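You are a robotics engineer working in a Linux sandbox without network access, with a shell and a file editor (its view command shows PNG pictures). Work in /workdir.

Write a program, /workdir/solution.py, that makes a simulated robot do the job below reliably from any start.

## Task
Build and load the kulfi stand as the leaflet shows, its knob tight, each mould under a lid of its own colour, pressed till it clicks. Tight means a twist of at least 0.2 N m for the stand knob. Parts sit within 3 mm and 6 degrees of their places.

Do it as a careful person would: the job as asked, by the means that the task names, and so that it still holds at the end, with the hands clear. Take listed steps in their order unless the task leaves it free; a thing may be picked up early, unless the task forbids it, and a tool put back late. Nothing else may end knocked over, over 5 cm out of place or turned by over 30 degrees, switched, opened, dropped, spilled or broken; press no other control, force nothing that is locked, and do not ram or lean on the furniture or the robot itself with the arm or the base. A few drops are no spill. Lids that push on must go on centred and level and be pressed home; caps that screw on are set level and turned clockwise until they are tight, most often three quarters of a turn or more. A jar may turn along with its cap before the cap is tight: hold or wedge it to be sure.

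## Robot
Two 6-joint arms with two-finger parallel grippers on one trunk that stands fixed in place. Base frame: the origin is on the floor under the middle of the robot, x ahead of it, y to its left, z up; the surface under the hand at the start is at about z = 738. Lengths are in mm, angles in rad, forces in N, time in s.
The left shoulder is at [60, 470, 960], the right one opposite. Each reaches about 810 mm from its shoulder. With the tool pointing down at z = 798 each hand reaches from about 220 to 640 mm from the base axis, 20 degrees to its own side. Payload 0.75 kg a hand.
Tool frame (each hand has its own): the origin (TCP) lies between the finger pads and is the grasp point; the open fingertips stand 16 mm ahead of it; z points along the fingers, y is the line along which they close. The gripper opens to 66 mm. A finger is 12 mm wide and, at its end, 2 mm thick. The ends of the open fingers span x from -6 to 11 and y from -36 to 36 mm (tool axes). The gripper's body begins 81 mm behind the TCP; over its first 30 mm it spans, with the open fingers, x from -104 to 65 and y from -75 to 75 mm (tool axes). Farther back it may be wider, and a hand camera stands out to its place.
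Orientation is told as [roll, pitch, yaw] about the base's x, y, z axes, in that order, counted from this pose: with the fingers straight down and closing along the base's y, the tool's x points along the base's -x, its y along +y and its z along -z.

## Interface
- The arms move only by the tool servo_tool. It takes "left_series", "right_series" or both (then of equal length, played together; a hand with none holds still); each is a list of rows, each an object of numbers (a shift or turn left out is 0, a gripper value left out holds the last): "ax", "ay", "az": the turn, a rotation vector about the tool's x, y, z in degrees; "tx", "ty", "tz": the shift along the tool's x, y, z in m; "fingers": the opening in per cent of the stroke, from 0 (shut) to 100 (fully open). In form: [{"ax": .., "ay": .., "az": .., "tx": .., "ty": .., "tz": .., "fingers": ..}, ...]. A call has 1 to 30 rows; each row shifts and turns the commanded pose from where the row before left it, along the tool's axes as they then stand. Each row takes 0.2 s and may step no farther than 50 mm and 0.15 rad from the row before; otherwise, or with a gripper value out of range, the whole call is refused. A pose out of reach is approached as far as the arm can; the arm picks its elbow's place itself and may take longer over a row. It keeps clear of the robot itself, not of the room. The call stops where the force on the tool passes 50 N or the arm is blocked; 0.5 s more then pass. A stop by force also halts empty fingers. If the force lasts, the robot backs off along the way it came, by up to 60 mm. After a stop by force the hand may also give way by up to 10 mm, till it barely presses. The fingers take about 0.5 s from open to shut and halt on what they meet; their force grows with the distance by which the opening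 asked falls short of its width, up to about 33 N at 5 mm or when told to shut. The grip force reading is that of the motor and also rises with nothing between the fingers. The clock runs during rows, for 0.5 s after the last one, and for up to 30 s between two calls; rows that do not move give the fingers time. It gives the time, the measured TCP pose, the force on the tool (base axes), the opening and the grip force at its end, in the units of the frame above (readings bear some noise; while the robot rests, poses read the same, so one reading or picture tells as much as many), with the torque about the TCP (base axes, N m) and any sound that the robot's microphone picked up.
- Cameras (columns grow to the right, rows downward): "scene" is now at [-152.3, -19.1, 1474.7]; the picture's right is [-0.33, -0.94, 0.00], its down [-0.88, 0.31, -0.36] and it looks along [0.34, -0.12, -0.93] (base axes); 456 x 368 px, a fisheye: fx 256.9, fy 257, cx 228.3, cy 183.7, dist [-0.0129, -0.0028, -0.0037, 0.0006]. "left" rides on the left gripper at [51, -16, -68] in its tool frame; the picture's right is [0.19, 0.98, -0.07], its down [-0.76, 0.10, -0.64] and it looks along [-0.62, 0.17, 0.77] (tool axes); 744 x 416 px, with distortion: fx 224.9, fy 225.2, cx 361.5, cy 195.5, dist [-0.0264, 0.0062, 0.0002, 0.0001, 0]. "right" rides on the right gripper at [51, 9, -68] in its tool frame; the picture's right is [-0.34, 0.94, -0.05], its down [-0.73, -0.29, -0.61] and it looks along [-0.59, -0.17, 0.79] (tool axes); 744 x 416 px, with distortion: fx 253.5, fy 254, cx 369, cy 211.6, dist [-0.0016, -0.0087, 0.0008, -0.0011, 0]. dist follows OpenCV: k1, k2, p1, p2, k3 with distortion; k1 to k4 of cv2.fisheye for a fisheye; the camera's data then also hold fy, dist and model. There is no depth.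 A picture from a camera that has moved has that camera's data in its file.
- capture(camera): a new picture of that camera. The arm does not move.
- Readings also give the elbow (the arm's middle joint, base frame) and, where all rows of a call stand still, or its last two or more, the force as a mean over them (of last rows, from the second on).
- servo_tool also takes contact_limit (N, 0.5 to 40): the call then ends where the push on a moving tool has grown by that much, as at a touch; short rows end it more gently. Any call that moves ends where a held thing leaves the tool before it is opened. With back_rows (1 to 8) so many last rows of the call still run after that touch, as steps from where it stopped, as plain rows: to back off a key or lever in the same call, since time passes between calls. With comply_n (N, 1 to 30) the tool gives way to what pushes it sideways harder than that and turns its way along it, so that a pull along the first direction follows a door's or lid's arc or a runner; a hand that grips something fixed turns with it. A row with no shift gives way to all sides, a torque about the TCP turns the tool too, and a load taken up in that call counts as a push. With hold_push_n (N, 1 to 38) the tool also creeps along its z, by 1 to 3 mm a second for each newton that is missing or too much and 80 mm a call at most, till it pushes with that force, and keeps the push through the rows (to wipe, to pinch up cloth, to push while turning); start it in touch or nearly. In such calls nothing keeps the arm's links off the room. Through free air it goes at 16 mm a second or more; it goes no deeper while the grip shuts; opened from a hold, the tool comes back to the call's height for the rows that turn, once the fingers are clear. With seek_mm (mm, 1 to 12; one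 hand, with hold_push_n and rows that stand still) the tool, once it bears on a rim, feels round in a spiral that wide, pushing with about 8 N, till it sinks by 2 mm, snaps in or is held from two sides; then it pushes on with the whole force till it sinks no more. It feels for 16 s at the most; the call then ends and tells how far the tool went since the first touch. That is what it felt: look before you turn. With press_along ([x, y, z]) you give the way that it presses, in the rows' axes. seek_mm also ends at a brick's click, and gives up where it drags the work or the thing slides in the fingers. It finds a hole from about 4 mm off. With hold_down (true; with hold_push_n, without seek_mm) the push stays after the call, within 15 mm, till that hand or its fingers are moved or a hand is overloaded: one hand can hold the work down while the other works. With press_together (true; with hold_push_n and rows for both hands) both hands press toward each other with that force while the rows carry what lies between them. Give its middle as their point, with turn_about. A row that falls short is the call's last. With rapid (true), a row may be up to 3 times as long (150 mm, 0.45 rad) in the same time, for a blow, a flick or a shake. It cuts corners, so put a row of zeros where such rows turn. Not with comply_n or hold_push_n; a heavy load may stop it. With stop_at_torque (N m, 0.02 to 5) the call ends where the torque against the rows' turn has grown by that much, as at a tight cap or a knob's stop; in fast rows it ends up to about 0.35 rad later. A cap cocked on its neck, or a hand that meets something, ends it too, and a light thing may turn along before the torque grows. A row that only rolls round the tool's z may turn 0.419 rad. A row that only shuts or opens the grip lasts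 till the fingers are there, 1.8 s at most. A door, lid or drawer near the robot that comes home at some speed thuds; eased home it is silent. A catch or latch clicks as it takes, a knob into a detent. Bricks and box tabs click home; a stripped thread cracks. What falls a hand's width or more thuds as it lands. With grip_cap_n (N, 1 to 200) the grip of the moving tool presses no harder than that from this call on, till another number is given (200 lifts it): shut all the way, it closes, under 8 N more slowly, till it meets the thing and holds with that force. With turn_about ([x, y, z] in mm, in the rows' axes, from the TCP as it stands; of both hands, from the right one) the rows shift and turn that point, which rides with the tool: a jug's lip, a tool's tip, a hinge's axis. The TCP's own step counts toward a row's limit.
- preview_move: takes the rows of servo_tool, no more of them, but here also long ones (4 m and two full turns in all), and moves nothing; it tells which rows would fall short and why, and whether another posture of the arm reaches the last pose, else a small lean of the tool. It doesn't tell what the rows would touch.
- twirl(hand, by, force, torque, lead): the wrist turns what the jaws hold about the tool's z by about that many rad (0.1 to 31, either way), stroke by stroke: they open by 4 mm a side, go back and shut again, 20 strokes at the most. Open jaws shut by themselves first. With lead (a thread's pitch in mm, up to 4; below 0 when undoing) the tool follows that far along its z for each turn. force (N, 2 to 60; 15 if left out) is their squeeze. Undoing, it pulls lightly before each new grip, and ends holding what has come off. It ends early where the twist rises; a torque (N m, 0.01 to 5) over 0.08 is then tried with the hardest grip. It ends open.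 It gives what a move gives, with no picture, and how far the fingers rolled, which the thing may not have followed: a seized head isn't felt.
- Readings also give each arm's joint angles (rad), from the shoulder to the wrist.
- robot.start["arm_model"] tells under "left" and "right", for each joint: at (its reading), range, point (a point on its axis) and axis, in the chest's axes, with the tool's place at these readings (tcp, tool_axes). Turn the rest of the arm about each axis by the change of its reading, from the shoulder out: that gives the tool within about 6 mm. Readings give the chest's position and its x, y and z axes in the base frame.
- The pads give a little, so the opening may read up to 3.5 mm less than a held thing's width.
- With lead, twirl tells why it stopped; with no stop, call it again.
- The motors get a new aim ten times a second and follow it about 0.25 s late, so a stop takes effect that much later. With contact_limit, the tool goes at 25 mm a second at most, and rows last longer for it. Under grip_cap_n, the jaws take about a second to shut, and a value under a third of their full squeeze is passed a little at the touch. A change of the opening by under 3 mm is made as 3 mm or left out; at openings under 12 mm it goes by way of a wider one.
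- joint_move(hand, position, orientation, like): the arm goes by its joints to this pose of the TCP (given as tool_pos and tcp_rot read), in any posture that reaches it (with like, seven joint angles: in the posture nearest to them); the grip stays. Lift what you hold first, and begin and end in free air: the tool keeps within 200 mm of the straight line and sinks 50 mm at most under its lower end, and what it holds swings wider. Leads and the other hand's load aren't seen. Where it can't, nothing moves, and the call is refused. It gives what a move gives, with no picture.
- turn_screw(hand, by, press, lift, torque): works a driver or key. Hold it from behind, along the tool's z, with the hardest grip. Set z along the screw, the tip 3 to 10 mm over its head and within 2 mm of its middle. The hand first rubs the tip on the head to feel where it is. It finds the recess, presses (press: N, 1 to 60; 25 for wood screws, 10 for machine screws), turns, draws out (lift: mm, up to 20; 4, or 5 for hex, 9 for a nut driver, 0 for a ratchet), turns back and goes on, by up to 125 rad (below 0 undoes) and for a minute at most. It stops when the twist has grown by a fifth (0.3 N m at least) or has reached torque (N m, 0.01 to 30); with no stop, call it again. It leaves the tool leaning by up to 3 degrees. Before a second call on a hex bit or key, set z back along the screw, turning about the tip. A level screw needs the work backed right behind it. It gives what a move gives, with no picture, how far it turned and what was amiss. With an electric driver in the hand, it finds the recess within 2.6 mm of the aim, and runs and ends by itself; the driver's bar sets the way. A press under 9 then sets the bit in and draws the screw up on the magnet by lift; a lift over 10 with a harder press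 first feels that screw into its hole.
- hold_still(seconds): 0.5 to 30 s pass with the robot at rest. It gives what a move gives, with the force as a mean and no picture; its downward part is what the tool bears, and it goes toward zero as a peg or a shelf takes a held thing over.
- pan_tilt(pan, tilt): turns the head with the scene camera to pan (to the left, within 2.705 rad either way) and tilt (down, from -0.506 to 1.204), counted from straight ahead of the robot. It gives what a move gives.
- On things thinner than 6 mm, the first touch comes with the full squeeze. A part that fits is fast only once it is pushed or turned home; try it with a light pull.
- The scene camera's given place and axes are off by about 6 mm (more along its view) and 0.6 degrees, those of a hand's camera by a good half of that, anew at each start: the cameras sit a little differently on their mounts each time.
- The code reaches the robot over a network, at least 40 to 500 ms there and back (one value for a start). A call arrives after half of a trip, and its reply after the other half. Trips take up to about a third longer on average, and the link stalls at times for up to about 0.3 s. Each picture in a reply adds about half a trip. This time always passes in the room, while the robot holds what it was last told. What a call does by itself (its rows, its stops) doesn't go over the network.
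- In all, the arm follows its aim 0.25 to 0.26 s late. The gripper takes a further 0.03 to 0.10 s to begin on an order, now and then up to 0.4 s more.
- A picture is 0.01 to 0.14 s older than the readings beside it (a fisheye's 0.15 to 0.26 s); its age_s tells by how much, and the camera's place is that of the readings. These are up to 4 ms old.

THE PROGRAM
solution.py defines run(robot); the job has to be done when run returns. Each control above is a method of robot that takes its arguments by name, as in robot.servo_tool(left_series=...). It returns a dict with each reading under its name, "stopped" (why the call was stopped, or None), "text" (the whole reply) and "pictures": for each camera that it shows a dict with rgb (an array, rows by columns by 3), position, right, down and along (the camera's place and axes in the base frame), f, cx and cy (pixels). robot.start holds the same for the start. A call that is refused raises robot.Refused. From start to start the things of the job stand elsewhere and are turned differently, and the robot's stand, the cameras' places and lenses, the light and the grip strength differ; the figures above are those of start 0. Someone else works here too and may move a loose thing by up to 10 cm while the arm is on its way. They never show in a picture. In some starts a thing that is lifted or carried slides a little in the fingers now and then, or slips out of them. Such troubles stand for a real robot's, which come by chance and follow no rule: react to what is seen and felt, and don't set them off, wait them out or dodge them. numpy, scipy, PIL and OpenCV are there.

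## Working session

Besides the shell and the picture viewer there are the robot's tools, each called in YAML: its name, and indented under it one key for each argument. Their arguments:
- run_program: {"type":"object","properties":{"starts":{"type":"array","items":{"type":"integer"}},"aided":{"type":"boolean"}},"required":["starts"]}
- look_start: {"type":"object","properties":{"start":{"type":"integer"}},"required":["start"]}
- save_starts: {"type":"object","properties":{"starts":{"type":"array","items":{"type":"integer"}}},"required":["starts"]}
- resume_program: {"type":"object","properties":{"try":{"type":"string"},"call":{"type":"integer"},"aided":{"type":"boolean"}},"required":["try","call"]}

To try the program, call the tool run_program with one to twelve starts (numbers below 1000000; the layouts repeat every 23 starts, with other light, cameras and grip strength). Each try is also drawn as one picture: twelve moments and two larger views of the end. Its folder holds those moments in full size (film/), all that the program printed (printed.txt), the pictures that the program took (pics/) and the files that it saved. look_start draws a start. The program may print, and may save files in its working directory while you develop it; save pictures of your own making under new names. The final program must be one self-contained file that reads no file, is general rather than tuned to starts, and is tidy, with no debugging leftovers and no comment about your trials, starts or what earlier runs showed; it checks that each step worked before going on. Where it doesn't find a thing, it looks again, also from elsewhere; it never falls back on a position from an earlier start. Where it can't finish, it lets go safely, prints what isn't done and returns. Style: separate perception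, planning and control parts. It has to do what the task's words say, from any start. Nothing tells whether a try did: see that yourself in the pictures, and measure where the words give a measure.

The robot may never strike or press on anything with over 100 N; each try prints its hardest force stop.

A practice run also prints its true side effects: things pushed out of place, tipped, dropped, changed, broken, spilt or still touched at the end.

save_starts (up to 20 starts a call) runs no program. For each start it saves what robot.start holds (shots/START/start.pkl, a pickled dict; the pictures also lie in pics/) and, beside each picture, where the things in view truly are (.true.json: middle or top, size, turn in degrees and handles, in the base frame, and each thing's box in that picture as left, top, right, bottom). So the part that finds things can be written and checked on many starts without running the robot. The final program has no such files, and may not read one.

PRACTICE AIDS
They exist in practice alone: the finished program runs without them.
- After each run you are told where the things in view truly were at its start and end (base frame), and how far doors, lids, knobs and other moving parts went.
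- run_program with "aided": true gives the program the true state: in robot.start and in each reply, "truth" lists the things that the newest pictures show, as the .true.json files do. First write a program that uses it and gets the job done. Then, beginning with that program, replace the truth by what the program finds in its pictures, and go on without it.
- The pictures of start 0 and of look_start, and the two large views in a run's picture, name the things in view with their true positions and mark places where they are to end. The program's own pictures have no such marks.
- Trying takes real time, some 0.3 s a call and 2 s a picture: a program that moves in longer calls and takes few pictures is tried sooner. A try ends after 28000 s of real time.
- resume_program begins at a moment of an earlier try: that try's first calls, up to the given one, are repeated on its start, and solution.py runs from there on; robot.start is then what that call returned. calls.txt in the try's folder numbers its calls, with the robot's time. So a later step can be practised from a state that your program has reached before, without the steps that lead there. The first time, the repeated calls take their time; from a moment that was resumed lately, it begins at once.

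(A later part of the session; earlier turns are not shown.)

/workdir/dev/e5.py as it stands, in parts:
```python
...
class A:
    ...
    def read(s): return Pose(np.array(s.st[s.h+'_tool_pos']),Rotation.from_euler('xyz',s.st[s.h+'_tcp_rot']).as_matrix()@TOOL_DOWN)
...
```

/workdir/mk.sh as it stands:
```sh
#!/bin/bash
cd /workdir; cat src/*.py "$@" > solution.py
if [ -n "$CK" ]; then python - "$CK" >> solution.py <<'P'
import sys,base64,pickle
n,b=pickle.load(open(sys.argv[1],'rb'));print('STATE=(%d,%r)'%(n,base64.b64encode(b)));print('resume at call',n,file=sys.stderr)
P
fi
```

```bash
cd /workdir && cat src/{f,g}*
```

```text
# ----------------------------------------------------------------------------------------------
# Perception: finding a thing again, on the table or in the hand
# ----------------------------------------------------------------------------------------------

def vacant(places, parts):
    places = places[(places[:, 0] > 200) & (places[:, 0] < LEAFLETS[0] + 15)]
    for part in parts:
        off = places - part.pose.p
        places = places[(length(level(off)) > 0.8 * part.radius) | (off[:, 2] > max(part.height - 8, 18))]
    return places


def recognise(views, thing, places, cover, count=1, yaws=(0.0,), free_height=True, tilt=None):
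    """The exact pose of a part or the stand, if it shows at one of the places; else None.
    Away from where it was, it has to show more clearly."""
    shape, kind = thing.edges, thing.kind
    matches = best_first(match for yaw in yaws for match in search(
        views, shape, about(2, yaw) @ thing.pose.R, thing.scale, places, count, blur=1.6, hidden=0.2))
    fits = [fit(views, shape, match.pose, thing.scale, (8, 8, 5 * free_height), tilt or kind.wobble, 0.2, kind.focus,
                reaches=(6, 4, 3, 2, 2), cover=cover, slack=thing.slack) for match in matches[:count]]
    for twin in (part for part in cover if str(part) == str(thing)):
        fits = [found for found in fits if length(found.pose.p - twin.pose.p) > twin.radius]
    best = max(fits, key=lambda found: found.support * min(found.seen, 0.6), default=Fit(thing.pose, 0, 0))
    unmoved = length(level(best.pose.p - thing.pose.p)) < 3
    clear = best.support > (0.48 if unmoved else 0.6) and best.seen > (0.08 if isinstance(thing, Stand) else 0.25)
    return best.pose if clear else None


def recognise_fallen(views, part, places, cover, yaws):
    """The pose of a part that has come down on the table, on its foot or on its side; else None."""
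    pose = recognise(views, Part(part.kind, part.colour, part.scale), places, cover, 3, yaws, tilt=0.1)
    if pose or part.kind.name not in LYING:
        return pose
    lying = Part(part.kind, part.colour, part.scale, Pose(np.zeros(3), about(1, LYING[part.kind.name][0])))
    return recognise(views, lying, places[::2] + 10 * UP, cover, 4, np.arange(0, 360, 6) * DEG, tilt=0.1)


def is_upturned(views, lid):
    """Whether a lid shows its inner wall rather than its stud."""
    stud, wall = (np.mean([match_scores(view, shape, lid.pose, lid.scale, level_grid(1.5, 0.75), blur=0.8).max()
                           for view in views]) for shape in (cone(6.3, 11, 6.3, 20.3, "any", 16), [Ring(20, 10.2, "dark")]))
    return wall > stud - 0.1


def find_hold(view, part, hold):
    """How the hand truly holds a part, given how it is thought to; None if the part is not there.
    The outlines of knob and lid tell too little about their tilt, and the knob's about its height."""
    tool = view.model.tool(view.state)
    shift = (3, 3, 0.2 if part.kind is KNOB else 3)
    tilt = 0.002 if part.kind in (KNOB, LID) else 0.1
    found = fit([view], part.edges, tool @ hold.inverse(), part.scale, shift, tilt, 0.05 * (part.kind is DISC),
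                part.kind.grip[1], reaches=(10, 7, 4, 3, 2, 2))
    return found.pose.inverse() @ tool if found.support > 0.4 else None


# ----------------------------------------------------------------------------------------------
# Planning: free room, viewpoints, grasps and routes
# ----------------------------------------------------------------------------------------------

# Boxes round the gripper's rail, the housing behind it and the wrist: spans in x, y and z.
HAND_BOXES = [((-35, 35), (-75, 75), (-111, -81)), ((-104, -35), (-30, 30), (-120, -90)),
              ((-35, 35), (-35, 35), (-230, -200))]

LEFT_WALL = 590.0           # y
PLATFORM = (215.0, 835.0)   # x of the front edge and z of the top of the robot's own platform
PAD = np.array([2.5, 0.0, 13.0])    # where the fingertips meet a part, in the tool frame
ON_AXIS = np.array([0.7, 0.0, 13.0])    # the same for a part that the wrist is to turn
DEEP = np.array([2.0, 0.0, 2.0])        # and for one that is dragged
TRAY = 8.0                  # thickness
CUPS = 38.0                 # height above the table of the cups in which the moulds wait


def hand_points(model, gap):
    """Points on a hand with its camera, in the tool frame."""
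    boxes = HAND_BOXES + [model.mount().p[:, None] + [(-10, 17), (-12, 12), (-20, 10)]]
    grids = [itertools.product(*(np.linspace(low, high, 2 + int((high - low) / 32)) for low, high in box))
             for box in boxes]
    return np.concatenate([finger_points(gap, -1), finger_points(gap, 1), list(itertools.chain(*grids))])


class Room:
    """What a hand keeps clear of: the furniture, and the given parts as upright columns."""

    def __init__(self, floor, parts):
        self.floor = floor
        self.columns = np.array([
            [*part.at(z) + UP * radius * part.scale * length(part.pose.R[:2, 2]), radius * part.scale]
            for part in parts for radius, z in part.kind.profile[1::2]]).reshape(-1, 4)

    def clearance(self, points, relief=0.0):
        """The least distance of some points from anything, with the wall and the leaflets set back by relief."""
        x, y, z = points.reshape(-1, 3).T
        beside = np.hypot(x[:, None] - self.columns[:, 0], y[:, None] - self.columns[:, 1]) - self.columns[:, 3]
        gaps = [np.maximum(beside, z[:, None] - self.columns[:, 2]), z - self.floor,
                np.minimum(LEFT_WALL - y, LEAFLETS[0] + LEAFLETS[1] * (z - self.floor) - x) + relief,
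                np.maximum(x - PLATFORM[0], z - PLATFORM[1])]
        return min(gap.min(initial=np.inf) for gap in gaps)


def viewpoint(model, target, yaw, lean, distance, gaze=20 * DEG):
    """The tool pose that shows a target at some distance, by the angle gaze off the fingers' way."""
    axes = tool_axes(yaw, lean)
    return Pose(target - axes @ (model.mount().p + distance * np.array([-np.sin(gaze), 0, np.cos(gaze)])), axes)


def viewpoints(model, room, target, choices, spare=30.0):
    """Those tool poses that the arm can safely take, for choices of (yaw off its own line, lean, distance)."""
    poses = []
    for yaw, lean, distance in choices:
        yaw = bearing(target - model.shoulder) + np.sign(model.shoulder[1]) * yaw * DEG
        q = model.angles(viewpoint(model, target, yaw, lean * DEG, distance), bend=model.ELBOW_BEND + 0.1)
        if model.margin(q) > -0.02 and room.clearance(model.tool(q).at(hand_points(model, OPEN))) > spare:
            poses.append(model.tool(q))
    return poses


def peek_pose(model, room, load, hold, above, aside, thing):
    """The tool pose, some way aside of the given one, from which a thing shows best past the load."""
    gap = 2 * load.kind.grip[0] * load.scale
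    points = np.vstack([hand_points(model, gap), hold.local(load.surface())])
    view, options = model.view(model.first_picture, gap), [Match(-1, above)]
    for way, rise in itertools.product(heading(np.arange(0, 360, 15) * DEG), (0, 0.3)):
        tool = above.moved(aside * (way + rise * (way + UP)))
        held = Part(load.kind, load.colour, load.scale, tool @ hold.inverse())
        clearance = room.clearance(tool.at(points))
        if model.margin(model.angles(tool)) > 0 and clearance > 6 and held.pose.p[0] - held.radius > PLATFORM[0] - 50:
            view.pose = tool @ model.mount()
            edges = outline(view, thing.edges, thing.pose, thing.scale, [held])
            seen = np.mean(edges.exposed & view.visible(view.project(thing.pose.at(edges.points))))
            steepness = unit(view.pose.p - thing.pose.p)[2]
            options.append(Match(seen + min(clearance, 25) / 100 + steepness / 2 - rise / 2, tool))
    return best_first(options)[0].pose


def hold_on(part, lean):
    """The tool's pose in the frame of a part that it grips."""
    axes = tool_axes(0.0, lean)
    return Pose(part.kind.grip[1] * part.scale * UP - axes @ {"knob": ON_AXIS, "base": DEEP}.get(part.kind.name, PAD), axes)


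def opening(part):
    """The gap at which the fingers pass a part freely."""
    return 2 * part.kind.grip[0] * part.scale + 13


def best_spin(model, room, part, pose, hold, pull=(0, 0, 0), roll=0.0, spare=0.0, berth=1.0):
    """The part's pose, turned about its own axis to where the hand holds it best: clear of things, with
    the wrist rolled as asked and the fingers closing along a pull. None if it can't be held with an
    angle to spare in each joint and a berth round the hand."""
    points, options = hand_points(model, opening(part)), []
    for yaw in np.arange(0, 360, 7.5) * DEG:
        spun = pose @ upright(np.zeros(3), yaw)
        low, high = (spun.moved(lift * UP) @ hold for lift in (0, part.height + 40))
        q = model.angles(low)
        margin = min(model.margin(q), model.margin(model.angles(high)))
        clearance = room.clearance(low.at(points)) if margin > spare else 0
        if clearance > berth:
            freedom = min(clearance / 8, 1) + min(room.clearance(high.at(points)) / 30, 1) + min(2 * margin, 0.5)
            options.append(Match(freedom - 0.2 * abs(q[3]) - 0.1 * abs(q[5] - roll) - abs(spun.R[:, 0] @ pull), spun))
    return best_first(options)[0].pose if options else None


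def plan_grasp(model, room, part, target, steepest=60, pull=(0, 0, 0)):
    """The tool pose that grips a part, leaning as little as is needed to bring it to a target too."""
    leans = sorted(range(-steepest, steepest + 1, 5), key=lambda lean: abs(lean) + 12 * (lean < 0))
    for (spare, berth), lean in itertools.product([(0.18, 8), (0.18, 1), (0, 1)], leans):
        hold = hold_on(part, lean * DEG)
        start = best_spin(model, room, part, part.pose, hold, pull, berth=berth)
        if start and best_spin(model, room, part, target, hold, spare=spare):
            return start @ hold
    return None


def plan_turn_over(model, room, lid, place):
    """A grasp of an upturned lid, and its pose low over a place from which it falls the right way up."""
    for height, across in itertools.product((40, 50, 60), heading(np.arange(0, 360, 45) * DEG)):
        tipped = Pose(place.p + height * UP, turn(122 * DEG * across))
        grasp = plan_grasp(model, room, lid, tipped)
        if grasp:
            return grasp, tipped
    return None, None


# How a kind of part goes onto the part that carries it. mouth and rest: the heights of its foot above
# the carrier's at which it enters and at which it comes to rest; steepest: how far the hand may lean,
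# in degrees; aside: how far off it is held to leave the seat in view; roll: where the wrist should be;
# catch: how far it sinks at least when it enters.
Fitting = namedtuple("Fitting", "mouth rest steepest aside roll catch", defaults=(60, 0.0, 0.0, 2.8))
FITTINGS = {
    "tube": Fitting(79.3, 9.0),
    "disc": Fitting(79.3, 51.4, aside=185),
    "knob": Fitting(79.3, 74.6, steepest=0, roll=-2.3, catch=1.6),
    "mould": Fitting(3.5, -42.4),
    "lid": Fitting(91.7, 86.1, steepest=15, aside=55),
}


class Seat:
    """The place of a part on its carrier."""

    def __init__(self, part, carrier, offset=(0, 0, 0)):
        self.part, self.carrier, self.offset = part, carrier, offset
        self.fitting = FITTINGS[part.kind.name]
        self.loose = part.kind in (KNOB, LID)       # till it has been tightened or has clicked

    def at(self, height):
        return upright(self.carrier.pose.at((self.offset + height * UP) * self.carrier.scale))

    def mouth(self):
        return self.at(self.fitting.mouth)

    def rest(self):
        return self.at(self.fitting.rest)

    def is_taken(self):
        off = self.part.pose.p - self.rest().p
        return length(level(off)) < 4.5 and -10 < off[2] < 4


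def loading_holes(disc, model):
    """The disc's holes in clockwise order, beginning with the three that are farthest from an arm."""
    farthest = length(disc.pose.at(HOLE_PLACES) - model.shoulder).argmax()
    return HOLE_PLACES[(farthest + 1 - np.arange(6)) % 6]


def stand_place(left, right, stand, others, leeway):
    """A place to which the stand can slide, and where both hands reach it from straight above.
    None if that would shorten their reach by no more than the leeway."""
    places = np.vstack([stand.pose.p, table_places(stand.pose.p[2], 5.0)])
    ways = places - stand.pose.p
    free = places[:, 0] > PLATFORM[0] + stand.radius + 15
    for part in others:
        beside = level(part.pose.p - stand.pose.p)
        nearest = ways * np.clip(ways @ beside / (length(ways) ** 2 + 1e-9), 0, 1)[:, None]
        free &= length(beside - nearest) > min(stand.radius + part.radius + 20, length(beside) - 2)
    reach = np.maximum(length(level(places - right.shoulder)),
                       length(level(places - left.shoulder)) + HOLE_RING * stand.scale - 20)
    best = np.where(free, reach, np.inf).argmin()
    return upright(places[best]) if reach[0] > reach[best] + leeway else None


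def spare_places(part, others, table):
    """The freest places on the bare strip of the table in front of the boards, the nearest first."""
    places = np.array([(290, y, table) for y in range(-400, 401, 40)])
    freedom = np.min([length(level(places - other.pose.p)) - 2 * other.radius for other in others], axis=0)
    places = places[freedom >= min(freedom.max(), part.radius + 25)]
    return [upright(place) for place in sorted(places, key=lambda place: length(place - part.pose.p))]


def straight(model, start, end):
    """Joint angles along a straight line between two tool poses."""
    spin = turn_vector(end.R @ start.R.T)
    shares = np.linspace(0, 1, 2 + int(length(end.p - start.p) / 10 + length(spin) / 0.1))
    return np.array([model.angles(Pose(start.p + share * (end.p - start.p), turn(share * spin) @ start.R))
                     for share in shares])


def route(model, room, points, start, goal, spare=20.0):
    """Legs of joint angles: straight up, across above all that is in the way, and straight down."""
    for relief, height in itertools.product((0, spare), min(start.p[2], goal.p[2]) + np.arange(0, 400, 15)):
        up, down = (straight(model, end, end.moved(UP * max(height - end.p[2], 0))) for end in (start, goal))
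        across = np.linspace(up[-1], down[-1], 24)
        if all(room.clearance(model.tool(q).at(points), relief) > spare for q in across):
            return [up, across, down[::-1]]
    return None
```

```bash
cd /workdir && cat src/h*
```

```text
# ----------------------------------------------------------------------------------------------
# Control: one arm
# ----------------------------------------------------------------------------------------------

class Trouble(Exception):
    """A step did not work."""


class Snug(Trouble):
    """A turn ended because its torque had grown."""


class Arm:
    """Moves an arm by its joints and makes up for their softness and friction.

    goal is where the joints are meant to be, aim what they are told in order to get there.
    """

    STIFFNESS = np.array([43, 265, 227, 10.4, 37, 10.4]) * 1000     # N mm / rad
    DESCENT = np.array([1, 1, 1, 1, -1, 1])                         # how joints turn as the tool sinks

    def __init__(self, robot, name):
        self.robot, self.name = robot, name
        self.model = ArmModel(robot.start, name)
        self.reading = robot.start
        self.aim = self.goal = self.angles()
        self.direction = self.DESCENT
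        self.trim = np.zeros(6)
        self.load = self.hold = None        # the part in the hand, and the tool's pose in its frame
        self.snaps = 0                      # how many have been heard
        self.anchor()

    def anchor(self):
        """Gives the aim as an absolute pose, so that the steps that follow start from a known one."""
        pose = self.model.forward(self.aim)
        with suppress(self.robot.Refused):
            self.reading = self.robot.joint_move(
                hand=self.name, position=pose.p.tolist(), like=self.reading[f"{self.name}_joint angles"],
                orientation=Rotation.from_matrix(pose.R @ TOOL_DOWN).as_euler("xyz").tolist())

    def angles(self):
        return self.model.inverse(read_pose(self.reading, self.name))

    def pose(self):
        return self.model.tool(self.angles())

    def goal_pose(self):
        return self.model.tool(self.goal)

    def load_pose(self):
        return self.pose() @ self.hold.inverse()

    def gap(self):
        return self.reading[f"{self.name}_finger_gap"]

    def torque(self):
        """The torque with which the load resists a clockwise turn."""
        return -read_pose(self.reading, self.name).R[:, 2] @ self.reading[f"{self.name}_moment"]

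    def grips(self, part):
        """Whether the fingers stand as far apart as the part is thick."""
        return -4.5 < self.gap() - 2 * part.kind.grip[0] * part.scale < 2.5

    def points(self):
        """Points on the hand and its load, in the tool frame."""
        points = hand_points(self.model, self.gap())
        return np.vstack([points, self.hold.local(self.load.surface())]) if self.load else points

    def look(self):
        return self.model.view(self.robot.capture(camera=self.name)["pictures"][self.name], self.gap())

    def lag(self, q):
        """How far the joints come to rest off their aim: by their sag, and by friction against the way they turn."""
        weight = 0.0425 * length(level(self.model.forward(q).p - self.model.shoulder))
        return ([0, weight + 5, 7, 0, 0, 0] - self.direction * [2, weight - 1, 5, 3, 3, 2.5]) / 1000

    def send(self, aims, gap=None, **options):
        """Plays joint aims as rows of servo_tool."""
        rows = []
        for aim in aims:
            whole = self.model.forward(self.aim).inverse() @ self.model.forward(aim)
            widest = 0.14 if np.any(aim[:5] != self.aim[:5]) else 0.41
            count = 1 + int(max(length(whole.p) / 46, length(turn_vector(whole.R)) / widest))
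            for q in np.linspace(self.aim, aim, count + 1)[1:]:
                step = self.model.forward(self.aim).inverse() @ self.model.forward(q)
                values = np.concatenate([step.p / 1000, turn_vector(step.R) / DEG]).round(9).tolist()
                rows.append(dict(zip(("tx", "ty", "tz", "ax", "ay", "az"), values)))
                self.aim = q
        if gap is not None:
            rows[0]["fingers"] = float(np.clip(100 * gap / OPEN, 0, 100))
        for first in range(0, len(rows), 30):
            self.reading = self.robot.servo_tool(**{f"{self.name}_series": rows[first:first + 30]}, **options)
            text = self.reading["text"]
            self.snaps += "snap" in text or "click" in text
            if self.reading["stopped"] or "out of reach" in text:
                self.aim = self.goal = self.angles()
                raise (Snug if "torque grew" in text else Trouble)(self.reading["stopped"] or "a pose was out of reach")
            if self.load and gap is None and self.gap() < 3:
                raise Trouble(f"the {self.load} has left the fingers")

    def follow(self, legs, step=40.0, gap=None):
        """Goes along legs of joint angles, each eased in and out, by at most step mm a row."""
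        aims = []
        for leg in legs:
            leg = np.vstack([self.goal, leg])
            strides = np.maximum(length(np.diff(self.model.forward(leg).p, axis=0)), 200 * length(np.diff(leg, axis=0)))
            way = np.concatenate([[0], np.cumsum(strides)])
            times = np.linspace(0, 1, 2 + int(1.5 * way[-1] / step + min(way[-1], 2)))[1:]
            for gone in way[-1] * times**2 * (3 - 2 * times):
                q = np.array([np.interp(gone, way, angles) for angles in leg.T])
                self.direction = np.where(abs(q - self.goal) > 1e-4, np.sign(q - self.goal), self.direction)
                self.goal = q
                aims.append(q - self.lag(q) + self.trim)
        self.send(aims + aims[-1:], gap)

    def travel(self, goal, room, spare=20.0):
        legs = route(self.model, room, self.points(), self.goal_pose(), goal, spare)
        if legs is None:
            raise Trouble(f"the {self.name} hand has no free way")
        self.trim = np.zeros(6)
        self.follow(legs)
        self.anchor()

    def move(self, goal, step=10.0, gap=None):
        """Goes straight to a tool pose."""
        self.follow([straight(self.model, self.goal_pose(), goal)], step, gap)

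    def dip(self, q, depth):
        """Joint angles that take the tool lower by the shoulder alone, which is the truest way."""
        return q + np.eye(6)[1] * depth / length(level(self.model.forward(q).p - self.model.shoulder))

    def settle(self, goal, point, tolerance, above=0.0, tries=4):
        """Hovers where a dip leads a point of the tool to its goal. The joints stick a little
        differently each time, so the arm comes in anew till the point is within the tolerance."""
        q = self.dip(self.model.angles(goal), -above)
        slopes = self.model.jacobian(q, self.model.forward(q).at(point))
        sinking = np.sign(np.linalg.solve(slopes, [0, 0, -1, 0, 0, 0]) + 2e-4 * self.DESCENT)
        sinking[1] = 1
        for _ in range(tries):
            self.follow([q - 0.014 * sinking, q], 10.0)
            miss = self.pose().at(point) - self.model.tool(q).at(point)
            if length(miss - slopes[:3, 1] * miss[2] / slopes[2, 1]) < tolerance and abs(miss[2]) < 1.5 + above / 2:
                return
            self.trim = np.clip(self.trim + 0.6 * (q - self.angles()), -0.02, 0.02)

    def sink(self, depth):
        self.follow([self.dip(self.goal, depth)], 3.0)

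    def rest(self):
        """Stays where it is without pressing on anything: in the middle of the joints' friction."""
        self.goal, self.direction, self.trim = self.angles(), np.zeros(6), np.zeros(6)
        self.send(np.linspace(self.aim, self.goal - self.lag(self.goal), 4)[1:])

    def roll(self, angle, step=0.4, **options):
        """Turns the last joint alone."""
        turned = np.eye(6)[5] * angle
        self.goal = self.goal + turned
        self.send(self.aim + np.linspace(0, turned, 2 + int(abs(angle) / step))[1:], **options)

    def give(self, force):
        """How far the joints' aim has to lead for the tool to bear down with a force."""
        return -force * self.model.jacobian(self.goal, self.model.forward(self.goal).at(PAD))[2] / self.STIFFNESS

    def push(self, force):
        """Raises by some newtons the force with which the tool bears down."""
        self.send(self.aim + np.linspace(0, self.give(force), 3 + int(abs(force) / 4))[1:])

    def grip(self, gap):
        self.send([self.aim] * 3, gap)


# ----------------------------------------------------------------------------------------------
# Control: handling the parts
# ----------------------------------------------------------------------------------------------

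PECKS = [0.62 * np.sqrt(k) * heading(2.4 * k) for k in range(24)]
STROKE = 2.5        # the wrist's roll to either side while screwing
PITCH = 1.0         # of the knob's thread
THREAD = 6.5        # how far the knob can go down it
TIGHT = 0.38        # N m that the knob is meant to get
TIGHT_ENOUGH = 0.3  # N m; more than is asked, as the reading has the wrist's friction in it
RELIEF = 3          # N by which the stand is lifted while it slides
FIRMEST = 44        # N on a lid


def take(arm, part, grasp):
    """Comes down on a part from above and grips it."""
    above = grasp.moved(UP * (part.height - part.kind.grip[1] * part.scale + 10))
    arm.move(above, gap=opening(part))
    arm.settle(above, PAD, 0.7)
    arm.move(grasp, 5)
    arm.grip(0)
    arm.load, arm.hold = part, part.pose.inverse() @ arm.pose()
    if not arm.grips(part):
        release(arm)
        raise Trouble(f"the fingers missed the {part}")


def release(arm):
    with suppress(Trouble):
        arm.rest()
    arm.grip(opening(arm.load))
    arm.load = None
    arm.move(arm.goal_pose().moved(50 * UP))
    arm.grip(OPEN)


def drag(arm, place):
    """Slides the load over the table, bearing part of its weight. The soft arm falls short, so it
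    aims farther till it is there."""
    grasp, lead = arm.goal_pose(), np.zeros(3)
    arm.trim = arm.trim + arm.give(-RELIEF)
    for _ in range(4):
        arm.move(grasp.moved(level(place.p - grasp.at(PAD)) + lead), 12)
        missing = level(place.p - arm.pose().at(PAD))
        lead = lead + missing
        if length(missing) < 4 or length(lead + missing) > 75:
            break
    arm.move(grasp.moved(level(arm.pose().at(PAD) - grasp.at(PAD))))


def height_over(arm, pose):
    return arm.load_pose().p[2] - pose.p[2]


def hover(arm, pose, tolerance, above=0.0):
    """Brings the load's foot to a pose, or to where a dip leads it there."""
    arm.settle(pose @ arm.hold, arm.hold.local(np.zeros(3)), tolerance, above)


def peck(arm, pose, depth):
    """Dips the load through a pose and tells how far below that it got."""
    hover(arm, pose, 0.5, above=4)
    arm.sink(height_over(arm, pose) + depth)
    return -height_over(arm, pose)


def feel_rim(arm, mouth):
    """Sets the load lightly on the rim beside a mouth, and returns the mouth at that height."""
    peck(arm, mouth.moved(4.5 * (mouth @ arm.hold).R[:, 1]), 4)
    for depth in (4, 7):
        if -height_over(arm, mouth) > depth - 2:
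            arm.sink(3)
    return mouth.moved(UP * height_over(arm, mouth))


def enter(arm, mouth, catch):
    """Pecks round the middle of a close fit till the load goes deeper, by catch, than the time before.
    Returns the mouth as felt."""
    mouth = feel_rim(arm, mouth)
    for offset in PECKS:
        arm.sink(-12)
        depth = peck(arm, mouth.moved(offset), 6)
        if depth > catch:
            return mouth.moved(level(arm.load_pose().p - mouth.p))
        mouth = mouth.moved(-depth * UP)
    raise Trouble(f"the {arm.load} did not enter its seat")


def lower(arm, rest):
    """Lowers the load by stages, and checks that something bears it at the right height."""
    while True:
        height = max(height_over(arm, rest) - 14, -7)
        arm.move(rest.moved(height * UP) @ arm.hold, 5)
        if height_over(arm, rest) > max(height, 0) + 6:
            jiggle(arm, rest)
        elif height == -7:
            break
    if height_over(arm, rest) < -4.5:
        raise Trouble(f"nothing bears the {arm.load}")
    arm.load.pose = rest


def jiggle(arm, rest):
    """Frees a load that has caught on a ledge, by leaning it lightly to all sides."""
    caught = height_over(arm, rest)
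    for way in heading(np.array([180, 0, 90, 270, 135, 315, 225, 45]) * DEG):
        arm.move(rest.moved(rest.R @ way * 4.5 + (caught - 5) * UP) @ arm.hold, 4)
        if height_over(arm, rest) < caught - 1.5:
            return
    raise Trouble(f"the {arm.load} stuck on its way down")


def straighten(arm, point):
    """Rights a leaning mould by its lid, which belongs at a point."""
    axes = arm.load_pose().R
    rest = Pose(point, swing(axes[:, 2], UP) @ axes)
    arm.move(rest.moved(6 * UP) @ arm.hold, 4)
    lower(arm, rest)


def screw(arm):
    """Turns the knob down stroke by stroke, following it along its thread, till it is tight."""
    start, sunk = arm.load.pose, 0.0
    for _ in range(16):
        arm.rest()
        arm.push(5)
        try:
            arm.roll(STROKE - arm.goal[5], 0.2, stop_at_torque=0.14)
        except Snug:
            return tighten(arm)
        sunk = min(sunk + PITCH * (arm.angles()[5] + STROKE) / (2 * np.pi), THREAD)
        arm.load.pose = start.moved(-sunk * UP)
        regrip(arm, -STROKE - arm.angles()[5])
    raise Trouble("the knob did not become snug")


def tighten(arm):
    """Turns the snug knob on by small steps, bearing down so that the stand stays put."""
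    arm.rest()
    arm.push(18)
    torques = [0.0]
    for _ in range(10):
        arm.push(1.5)
        arm.roll(0.05)
        torques.append(arm.torque())
        if torques[-1] > TIGHT and torques[-2] > TIGHT_ENOUGH:
            break
    if sorted(torques)[-2] < TIGHT_ENOUGH:
        raise Trouble("the fingers or the stand slipped before the knob was tight")


def regrip(arm, roll=0.0):
    """Opens the fingers, rolls the wrist and grips the load anew."""
    arm.rest()
    arm.grip(opening(arm.load))
    arm.roll(roll)
    arm.rest()
    arm.move(Pose((arm.load.pose @ arm.hold).p, arm.goal_pose().R), 3)
    arm.grip(0)
    if not arm.grips(arm.load):
        raise Trouble(f"the {arm.load} is gone")


def press(arm, snaps):
    """Bears down on the lid harder and harder, till more snaps than the given count have been heard."""
    for _ in range(2):
        with suppress(Trouble):
            arm.rest()
            for _ in range(FIRMEST // 4):
                if arm.snaps == snaps:
                    arm.push(4)
        if arm.snaps > snaps:
            return
        regrip(arm)
    raise Trouble(f"the {arm.load} did not click")
```

```bash
cd /workdir && cat src/i*; 
```

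```text
# ----------------------------------------------------------------------------------------------
# The bench: what is known of the things on it, and where the hands go to look at them
# ----------------------------------------------------------------------------------------------

TABLE = 738.0       # roughly, till the survey has measured it
HEAD_POSES = [(0.05, 0.8), (0.2, 0.9), (-0.1, 0.7)]

# Viewpoints as (yaw off the arm's line, lean, distance).
SURVEY_OWN_SIDE = [(0, 30, 330), (-30, 20, 260), (-85, 0, 250), (0, 5, 230), (85, 0, 250), (55, 25, 280)]
SURVEY_MIDDLE = [(45, 15, 300), (-5, 15, 260)]
LEAFLET_LOOKS = [(0, 35, 300), (25, 35, 250)]
CLOSE_LOOKS = [(yaw, 15, 200) for yaw in (-50, -25, 0, 25, 50)]
WIDE_LOOKS = [(yaw, 10, 300) for yaw in (0, 40)]


class Bench:
    def __init__(self, robot):
        self.robot = robot
        self.arms = self.left, self.right = [Arm(robot, hand) for hand in HANDS]
        self.away = set(self.arms)      # the arms that are not parked
        self.head = HeadModel()
        self.table = TABLE
        self.parts = []
        self.stand = self.order = None

    def part(self, kind):
        return next(part for part in self.parts if part.kind is kind)

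    def others(self, thing=None):
        without = self.stand.parts if isinstance(thing, Stand) else [thing]
        return [part for part in self.parts if part not in without]

    def holder(self, part):
        return next((arm for arm in self.arms if arm.load is part), None)

    def free_arms(self, point):
        """The arms that hold nothing, the one nearer to a point first."""
        return sorted((arm for arm in self.arms if not arm.load), key=lambda arm: length(arm.model.shoulder - point))

    def room(self, without=None, floor=CUPS):
        return Room(self.table + floor, [part for part in self.others(without) if not self.holder(part)])

    def go(self, arm, pose, spare=20.0):
        """Takes one hand to a pose, once the other one is out of the way."""
        for other in self.away - {arm}:
            self.park(other)
        self.away.add(arm)
        arm.travel(pose, self.room(), spare)

    def park(self, arm):
        pose = Pose(np.array([270, np.sign(arm.model.shoulder[1]) * 440, 1000]), TOOL_DOWN)
        if arm.load:
            pose = Pose(pose.p + [60, 0, -60], tool_axes(0.0, np.arcsin(-arm.hold.R[2, 0])))
        arm.travel(pose, self.room())
        self.away.discard(arm)

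    def looks(self, arm, target, choices):
        """Views of a target from the first and the last of the viewpoints; from farther off where need be."""
        for farther in range(0, 161, 40):
            poses = viewpoints(arm.model, self.room(), target, np.add(choices, [0, 0, farther]))
            if len(poses) > len(choices) / 2:
                break
        views = []
        for pose in poses[:1] + poses[1:][-1:]:
            self.go(arm, pose)
            views.append(arm.look())
        return views

    def survey(self):
        """Finds all parts and the errors of arms and cameras, and reads the leaflet."""
        for pan, tilt in HEAD_POSES:
            self.robot.pan_tilt(pan=pan, tilt=tilt)
            for arm in self.arms:
                self.park(arm)
            for model in (self.head, self.left.model, self.right.model):
                model.errors = np.zeros_like(model.errors)
            overview = self.robot.capture(camera="scene")["pictures"]["scene"]
            self.parts = spot_kit(self.head.view(overview), TABLE)
            coloured = np.mean([part.at(part.kind.focus) for part in self.parts if part.colour], axis=0)
            left_views, right_views = self.tour(self.left, coloured), self.tour(self.right, self.part(DISC).pose.p)
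            tube = self.part(TUBE)
            sightings = calibrate(self.head.view(overview), left_views + right_views, self.others(tube))
            if all(sum(sighting.view.model is arm.model for sighting in sightings) >= 8 for arm in self.arms):
                break
        else:
            raise Trouble("the parts could not be made out")
        self.stand = Stand(self.part(BASE))
        self.table, tube.scale = self.stand.pose.p[2], self.stand.scale
        places = vacant(table_places(self.table + TRAY, 3.0), self.others(tube))
        tube.pose = recognise(right_views, tube, places[places[:, 1] < 100], self.others(tube), 3) or tube.pose
        self.order = self.read_order(left_views + right_views)

    def tour(self, arm, side):
        """Views of the arm's own side of the table and of the base, in many postures."""
        pictures, readings = [], []
        for target, choices in ((side, SURVEY_OWN_SIDE), (self.part(BASE).pose.p, SURVEY_MIDDLE)):
            for pose in viewpoints(arm.model, self.room(), target, choices, 40):
                self.go(arm, pose, 35)
                pictures.append(self.robot.capture(camera=arm.name)["pictures"][arm.name])
                readings.append(read_pose(arm.reading, arm.name))
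        arm.model.find_mount(pictures, readings)
        return [arm.model.view(picture, OPEN) for picture in pictures]

    def read_order(self, views):
        """The order of colours that most views of the leaflet show. Looks again till two of them agree."""
        votes = Counter()
        pages = (np.array([LEAFLETS[0] + 50, y, self.table + 100]) for y in (0, 150, -150, 300, -300))
        for batch in itertools.chain([views], (self.looks(self.free_arms(page)[0], page, LEAFLET_LOOKS) for page in pages)):
            votes.update(filter(None, (read_leaflet(view, self.table) for view in batch)))
            if max(votes.values(), default=0) > 1:
                break
        if not votes:
            raise Trouble("the leaflet could not be read")
        return votes.most_common(1)[0][0]

    def find(self, views, thing, middle, radius, **options):
        """Places a thing anew if the views show it within a radius of a point, and tells whether they do."""
        cover = [part for part in self.parts if part is not thing]
        places = middle + level_grid(radius, min(radius / 4, 2.5))
        if radius < 30:
            pose = recognise(views, thing, places, cover, **options)
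        else:
            yaws = np.arange(-30, 30, 6) * DEG if thing.kind is DISC else [0.0]
            likely = np.vstack([vacant(places, self.others(thing)), middle + level_grid(8, 2)])
            pose = recognise(views, thing, likely, cover, 3, yaws, **options)
            if pose is None and thing is not self.stand:
                ground = vacant(level(places) + (self.table + TRAY / 2) * UP, cover)
                pose = recognise_fallen(views, thing, ground, cover, yaws)
        thing.pose = pose or thing.pose
        return bool(pose)

    def locate(self, thing):
        """Looks at a thing from two sides, where it should be or else wherever it seems to be. Returns the views."""
        for guess in itertools.chain([thing.pose.p], self.sweep(thing)):
            views = self.looks(self.free_arms(guess)[0], guess + thing.kind.focus * UP, CLOSE_LOOKS)
            if views and self.find(views, thing, guess, 120):
                return views
        raise Trouble(f"the {thing} was not found")

    def sweep(self, thing):
        """Looks over the whole table, near a lost thing's last place first, and yields where it seems to be."""
        last = level(thing.pose.p) + (self.table + TRAY / 2) * UP
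        patches = [np.array([x, y, last[2]]) for x in (340, 580) for y in range(-360, 501, 210)]
        for patch in [last] + sorted(patches, key=lambda patch: length(patch - last)):
            views = self.looks(self.free_arms(patch)[0], patch, WIDE_LOOKS)
            if views and self.find(views, thing, patch, 170):
                yield thing.pose.p
```

```bash
cd /workdir && cat src/j*; cat dev/dbg.py
```

```text
# ----------------------------------------------------------------------------------------------
# The job
# ----------------------------------------------------------------------------------------------

TRIES = 8       # at each step


class Job:
    def __init__(self, robot):
        self.bench = Bench(robot)
        self.leeway = 14.0      # of the stand's place

    def perform(self):
        self.bench.survey()
        for seat in self.seats():
            self.persist(seat)

    def seats(self):
        """The leaflet's steps in their order. Each one is worked out when those before it are done."""
        bench = self.bench
        for kind in (TUBE, DISC, KNOB):
            yield Seat(bench.part(kind), bench.part(BASE))
        bench.locate(bench.stand)
        for colour, hole in zip(bench.order, loading_holes(bench.part(DISC), bench.left.model)):
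            yield Seat(self.handiest(MOULD, colour), bench.part(DISC), hole)
        for mould in [part for part in bench.stand.parts if part.kind is MOULD]:
            yield Seat(self.handiest(LID, mould.colour), mould)

    def handiest(self, kind, colour):
        loose = [part for part in self.bench.others(self.bench.stand) if part.kind is kind and part.colour == colour]
        return min(loose, key=lambda part: length(part.pose.p - self.bench.left.model.shoulder))

    def persist(self, seat):
        """Tries a step till it has worked, looking at things anew after each failure."""
        for failures in range(TRIES):
            try:
                if failures:
                    self.recover(seat, regrasp=seat.loose or failures % 2 == 0)
                self.bring_stand()
                self.install(seat)
                self.bench.stand.parts.append(seat.part)
                return
            except Trouble as trouble:
                print(f"Fitting the {seat.part}: {trouble}.")
        raise Trouble(f"the {seat.part} could not be fitted")

    def recover(self, seat, regrasp):
        """Notes where a lost part may have come down, or sets a held one down for a new grip."""
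        bench, part = self.bench, seat.part
        arm = bench.holder(part)
        if arm and not arm.grips(part):
            below = level(arm.load_pose().p) + bench.table * UP
            part.pose = seat.rest() if length(level(below - seat.rest().p)) < 30 else upright(below)
            release(arm)
        elif arm and regrasp:
            self.set_down(arm)
        bench.locate(bench.stand)

    def better_place(self):
        bench = self.bench
        return stand_place(bench.left.model, bench.right.model, bench.stand, bench.others(bench.stand), self.leeway)

    def bring_stand(self):
        """Slides the stand, which is too heavy to lift, to where both hands work on it well."""
        bench, stand = self.bench, self.bench.stand
        views = self.better_place() and bench.locate(stand)
        while place := self.better_place():
            arm, way = bench.free_arms(stand.pose.p)[0], place.p - stand.pose.p
            handle = [part for part in stand.parts if not part.colour][-1]
            grasp = plan_grasp(arm.model, bench.room(handle, 0), handle, handle.pose.moved(way), pull=unit(way))
            self.pick(arm, handle, grasp, views)
            with suppress(Trouble):
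                drag(arm, place)
            stand.pose = stand.pose.moved(level(arm.pose().at(PAD) - stand.pose.p))
            release(arm)
            views = bench.locate(stand)
            if length(place.p - stand.pose.p) > 0.8 * length(way):
                self.leeway += 8
                raise Trouble("the stand did not come along")

    def install(self, seat):
        bench, part = self.bench, seat.part
        arm = bench.holder(part)
        if arm is None:
            views = bench.locate(part)
            if seat.is_taken() and not seat.loose:
                return
            arm = self.fetch(seat, views)
        snaps = arm.snaps
        try:
            if not seat.is_taken():
                self.insert(arm, seat)
        except Trouble:
            if arm.snaps == snaps:
                raise
        try:
            if seat.loose and part.kind is KNOB:
                screw(arm)
            elif seat.loose:
                press(arm, snaps)
            seat.loose = False
        finally:
            release(arm)
        if part.kind is not KNOB:
            self.check(arm, seat)

    def fetch(self, seat, views):
        """Grips a part so that it can go on its seat, if need be after moving or turning it. Returns the arm."""
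        bench, part = self.bench, seat.part
        for _ in range(4):
            places = spare_places(part, bench.others(part), bench.table)
            if part.kind is LID and is_upturned(views, part):
                self.turn_over(part, places[0], views)
            elif arm := self.pick_for(part, [seat.rest()], seat.fitting.steepest, views):
                return arm
            elif arm := self.pick_for(part, places[:6:2], 100, views):
                self.set_down(arm)
            else:
                break
            views = bench.locate(part)
        raise Trouble("no grip suits its seat")

    def pick_for(self, part, targets, steepest, views):
        """Grips a part so that it can be brought to one of the targets. Returns the arm, if there is a way."""
        for arm, target in itertools.product(self.bench.free_arms(part.pose.p), targets):
            if grasp := plan_grasp(arm.model, self.bench.room(part, 0), part, target, steepest):
                self.pick(arm, part, grasp, views)
                return arm
        return None

    def turn_over(self, lid, place, views):
        """Takes a lid that lies open side up by its wall, and lets it tip onto its rim at a place."""
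        arm, lid.kind = self.bench.free_arms(lid.pose.p)[0], UPTURNED_LID
        try:
            grasp, tipped = plan_turn_over(arm.model, self.bench.room(lid, 0), lid, place)
            self.pick(arm, lid, grasp, views)
            tipped = self.carry(arm, [tipped])
            self.bench.go(arm, tipped.moved(60 * UP) @ arm.hold)
            arm.move(tipped @ arm.hold)
            lid.pose = place
            release(arm)
        finally:
            lid.kind = LID

    def pick(self, arm, part, grasp, views):
        """Grips a part after a last look from close by, which counts where the earlier views disagree."""
        if grasp is None:
            raise Trouble(f"the {part} cannot be reached")
        thing = self.bench.stand if part in self.bench.stand.parts else part
        planned = part.at(part.kind.grip[1])
        self.bench.go(arm, grasp.moved(-50 * grasp.R[:, 2]))
        last = [arm.look()]
        if not self.bench.find(last, thing, thing.pose.p, 4):
            raise Trouble(f"the {thing} is no longer where it was")
        close = thing.pose
        self.bench.find(views + last, thing, close.p, 4)
        if length(level(thing.pose.p - close.p)) > 3:
            thing.pose = close
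        take(arm, part, grasp.moved(part.at(part.kind.grip[1]) - planned))

    def carry(self, arm, places, roll=0.0):
        """The load's pose at the first of the places that the arm reaches, turned to where it holds it best."""
        for place in places:
            pose = best_spin(arm.model, self.bench.room(floor=0), arm.load, place, arm.hold, roll=roll)
            if pose:
                return pose
        raise Trouble(f"the {arm.load} cannot be brought to its place")

    def set_down(self, arm):
        place = self.carry(arm, spare_places(arm.load, self.bench.others(arm.load), self.bench.table))
        self.bench.go(arm, place.moved(30 * UP) @ arm.hold)
        arm.hold = find_hold(arm.look(), arm.load, arm.hold) or arm.hold
        arm.move(place.moved(-5 * UP) @ arm.hold, 5)
        arm.load.pose = place
        release(arm)

    def aim(self, arm, seat):
        """Carries the load to above its seat and looks at both; where the seat does not show, the other
        hand looks for it. Returns the load's pose in the seat's mouth."""
        bench, part, stand, aside = self.bench, arm.load, self.bench.stand, seat.fitting.aside
        sought, located = seat.carrier if seat.carrier.kind is MOULD else stand, False
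        for _ in range(4):
            mouth = Pose(seat.mouth().p, self.carry(arm, [seat.rest()], seat.fitting.roll).R)
            above = mouth.moved(22 * UP) @ arm.hold
            bench.go(arm, peek_pose(arm.model, bench.room(), part, arm.hold, above, aside, sought) if aside else above)
            view = arm.look()
            arm.hold = find_hold(view, part, arm.hold) or arm.hold
            part.pose = arm.load_pose()
            shown = any(bench.find([view], stand, stand.pose.p, radius, free_height=False) for radius in (25, 130))
            if sought is not stand:
                shown = bench.find([view], sought, sought.pose.p, 4, free_height=False)
            if not (shown or located):
                located = bench.locate(stand)
            elif length(seat.mouth().p - mouth.p) < 8:
                mouth = Pose(seat.mouth().p, mouth.R)
                if aside:
                    bench.go(arm, mouth.moved(22 * UP) @ arm.hold)
                return mouth
        raise Trouble("its seat does not stay in place")

    def insert(self, arm, seat):
        part = seat.part
        if part.kind is LID and not seat.loose:
            return straighten(arm, seat.rest().p)
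        mouth = self.aim(arm, seat)
        if part.kind is MOULD:
            hover(arm, mouth, 1.0, above=4)
        else:
            mouth = enter(arm, mouth, seat.fitting.catch)
        lower(arm, mouth.moved(seat.rest().p - seat.mouth().p))

    def check(self, arm, seat):
        """Looks whether the part that the hand has just let go of sits on its seat."""
        views = [arm.look()]
        self.bench.find(views, self.bench.stand, self.bench.stand.pose.p, 20, free_height=False)
        if not (self.bench.find(views, seat.part, seat.rest().p, 4, tilt=0.01) and seat.is_taken()):
            raise Trouble("it does not show on its seat")

    def withdraw(self):
        """Sets down whatever is still held and takes the hands clear."""
        for arm in self.bench.arms:
            with suppress(Trouble):
                if arm.load:
                    self.set_down(arm)
                self.bench.park(arm)


def run(robot):
    job = Job(robot)
    try:
        job.perform()
        print("The stand is built and loaded.")
    except Trouble as trouble:
        undone = ", ".join(map(str, job.bench.others(job.bench.stand))) or "all parts"
        print(f"Stopped because {trouble}. Not fitted: {undone}.")
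    job.withdraw()

import pickle,time,traceback,sys
np.set_printoptions(suppress=True,linewidth=220,precision=2)
OUT=open('out.txt','w');VIEWS=[];TRUTH=[None];T0=time.time()
def log(*a): print(*a,file=OUT,flush=True)
cn=dict(yell='yellow',mang='yellow',pink='pink',rose='pink',gree='green',pist='green')
def dots(im,view,shape,pose,u,col,k=1,r=10,cover=()):
    o=outline(view,shape,pose,u,cover);px=view.project(pose.at(o.points))
    for p in px[o.exposed&view.visible(px)]: cv2.circle(im,tuple((((p+.5)*k-.5)*16).clip(-1e5,1e5).astype(int).tolist()),r,col,-1,cv2.LINE_AA,4)
class Spy:
    def __init__(s,r): s.r=r;s.start=r.start;s.Refused=r.Refused;s.n=0;s.pic=None
    def __getattr__(s,k):
        def f(**a):
            x=getattr(s.r,k)(**a);s.n+=1;SPY[0]=s
            if x.get('truth'): TRUTH[0]=x['truth']
            s.t=x.get('time',getattr(s,'t',0))
            if k=='capture': s.pic=x['pictures'][a['camera']]
            extra=[l for l in x['text'].split('\n') if l and not l.startswith(('time','left_','right_','chest','head','left j','right j')) and 'stops so far' not in l]
            if extra and k!='capture': log('   #%d %s: %s'%(s.n,k,' / '.join(extra)[:400]))
            return x
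        return f
SPY=[None]
_look=Arm.look
def look(s):
    v=_look(s);v.n=SPY[0].n;v.rec=dict(n=v.n,hand=s.name,pic=dict(SPY[0].pic,rgb=cv2.imencode('.png',SPY[0].pic['rgb'])[1]),gap=s.gap(),fits=[],truth=TRUTH[0]);VIEWS.append(v.rec);return v
Arm.look=look
_fit=fit
def fit(views,shape,pose,scale,*a,**k):
    f=_fit(views,shape,pose,scale,*a,**k)
    if hasattr(views[-1],'rec'):
        fr=sys._getframe(1)
        while fr.f_code.co_name[0]=='<': fr=fr.f_back
        p=fr.f_locals.get('thing') or fr.f_locals.get('part');n=(p.kind.name,p.colour) if isinstance(p,Part) else None
        log('  fit',fr.f_code.co_name,p,[v.n for v in views if hasattr(v,'n')],'sup %.2f seen %.2f'%(f.support,f.seen),'p',f.pose.p.round(1),'d',(f.pose.p-pose.p).round(1),'ax',(f.pose.R[:2,2]/DEG).round(1))
        for v in views:
            if hasattr(v,'rec'): v.rec['fits']+=[((q.kind.name,q.colour),scale,tuple(f.pose@p.pose.inverse()@q.pose),f.support) for q in p.parts] if isinstance(p,Stand) else [(n,scale,tuple(f.pose),f.support)]
    return f
_settle=Arm.settle
def settle(s,goal,point,*a,**k):
    n=SPY[0].n;r=_settle(s,goal,point,*a,**k);log('  settle #%d tries'%SPY[0].n,SPY[0].n-n,s.pose().at(point)-goal.at(point),'trim',(s.trim*1e3).round(0));return r
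Arm.settle=settle
def dump(job):
    pickle.dump((VIEWS,{a.name:{k:(tuple(v) if isinstance(v,Pose) else v) for k,v in a.model.__dict__.items()} for a in job.bench.arms}),open('views.pkl','wb'))
def truth_of(part):
    c=[t for t in TRUTH[0] if t['name'].endswith(part.kind.name) and cn.get(t['name'][:4])==part.colour]
    return min(c,key=lambda t:length(np.array(t['centre'])-part.pose.p)) if c else None
import io,base64
STATE=None
class Pk(pickle.Pickler):
    def persistent_id(s,o):
        if isinstance(o,Spy): return 'robot'
        if isinstance(o,Kind): return o.name.upper()
        if isinstance(o,type) and globals().get(o.__name__) is o and o.__module__==__name__: return o.__name__
class Un(pickle.Unpickler):
    def persistent_load(s,k): return SPY[0] if k=='robot' else globals()[k]
def checkpoint(job,name,**extra):
    for a in job.bench.arms: a.reading={k:v for k,v in a.reading.items() if k not in('pictures','truth')}
    b=io.BytesIO();Pk(b).dump((job,extra));pickle.dump((SPY[0].n,b.getvalue()),open('ck_%s.pkl'%name,'wb'));log('CK',name,SPY[0].n,'t=%.0f'%(time.time()-T0))
def begin(robot):
    SPY[0]=Spy(robot)
    if STATE is None: return Job(SPY[0]),{}
    SPY[0].n=STATE[0];return Un(io.BytesIO(base64.b64decode(STATE[1]))).load()
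def brief(arm):
    return '#%d %s'%(SPY[0].n,(arm.load_pose().p if arm.load else arm.pose().p).round(1))+' gap %.1f M %.2f Fz %.0f'%(arm.gap(),arm.torque(),arm.reading[arm.name+'_contact_force'][2])
def traced(name):
    f=globals()[name]
    def g(arm,*a,**k):
        n=SPY[0].n
        try: return f(arm,*a,**k)
        finally: log(' ',name,arm.name[0],'%d calls'%(SPY[0].n-n),brief(arm),*['to %s'%x.p.round(1) for x in a if isinstance(x,Pose) and name!='take'],*(['lean %.0f'%(np.arccos(-arm.pose().R[2,2])/DEG),'T',tshort(a[0])] if name=='take' else []))
    globals()[name]=g
def tshort(part):
    t=TRUTH[0] and truth_of(part);return t and (t['centre'],t['tilt'],t['foot_top_z'][0])
for _n in 'take drag enter lower screw tighten regrip press straighten'.split(): traced(_n)
_sink=Arm.sink
def sink(s,d):
    _sink(s,d)
    if d>0: log('   peck',brief(s))
Arm.sink=sink
_print=print
def print(*a,**k):
    if 'file' in k: _print(*a,**k)
    else: log('!!!! #%d'%SPY[0].n,*a);_print('#%d'%SPY[0].n,str(a[0])[:110])
_persist=Job.persist
def persist(s,seat):
    k=len(s.bench.stand.parts);checkpoint(s,str(k));log('=====',k,seat.part,'t=%.0f'%SPY[0].t);_persist(s,seat);log('  done',tshort(seat.part),tshort(s.bench.part(BASE)))
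    if k>=LAST: raise Trouble('enough')
Job.persist=persist
LAST=99
def seats(s):
    b=s.bench;M=b.stand.parts
    while len(M)<16:
        k=len(M)-1
        if k<3: yield Seat(b.part((TUBE,DISC,KNOB)[k]),M[0]);continue
        if not hasattr(s,'holes'): b.locate(b.stand);s.holes=loading_holes(b.part(DISC),b.left.model)
        yield Seat(s.handiest(MOULD,b.order[k-3]),b.part(DISC),s.holes[k-3]) if k<9 else Seat(s.handiest(LID,M[k-5].colour),M[k-5])
Job.seats=seats
def run(robot):
    job,X=begin(robot);SPY[0].t=0
    try:
        if STATE is None: job.bench.survey();log(job.bench.order,'scale %.3f'%job.bench.stand.scale)
        for seat in job.seats(): job.persist(seat)
        print('ALL DONE')
    except Trouble as e: print('STOP %s'%e)
    except Exception: log(traceback.format_exc());print('CRASH')
    try: job.withdraw()
    except Exception: log(traceback.format_exc())
    log('END t=%.0f real %.0f'%(SPY[0].t,time.time()-T0));dump(job)
```

```bash
cd /workdir && ./mk.sh dev/dbg.py && python -c "import ast;ast.parse(open('solution.py').read())" && wc solution.py
```

```text
 1959 10762 93435 solution.py
```

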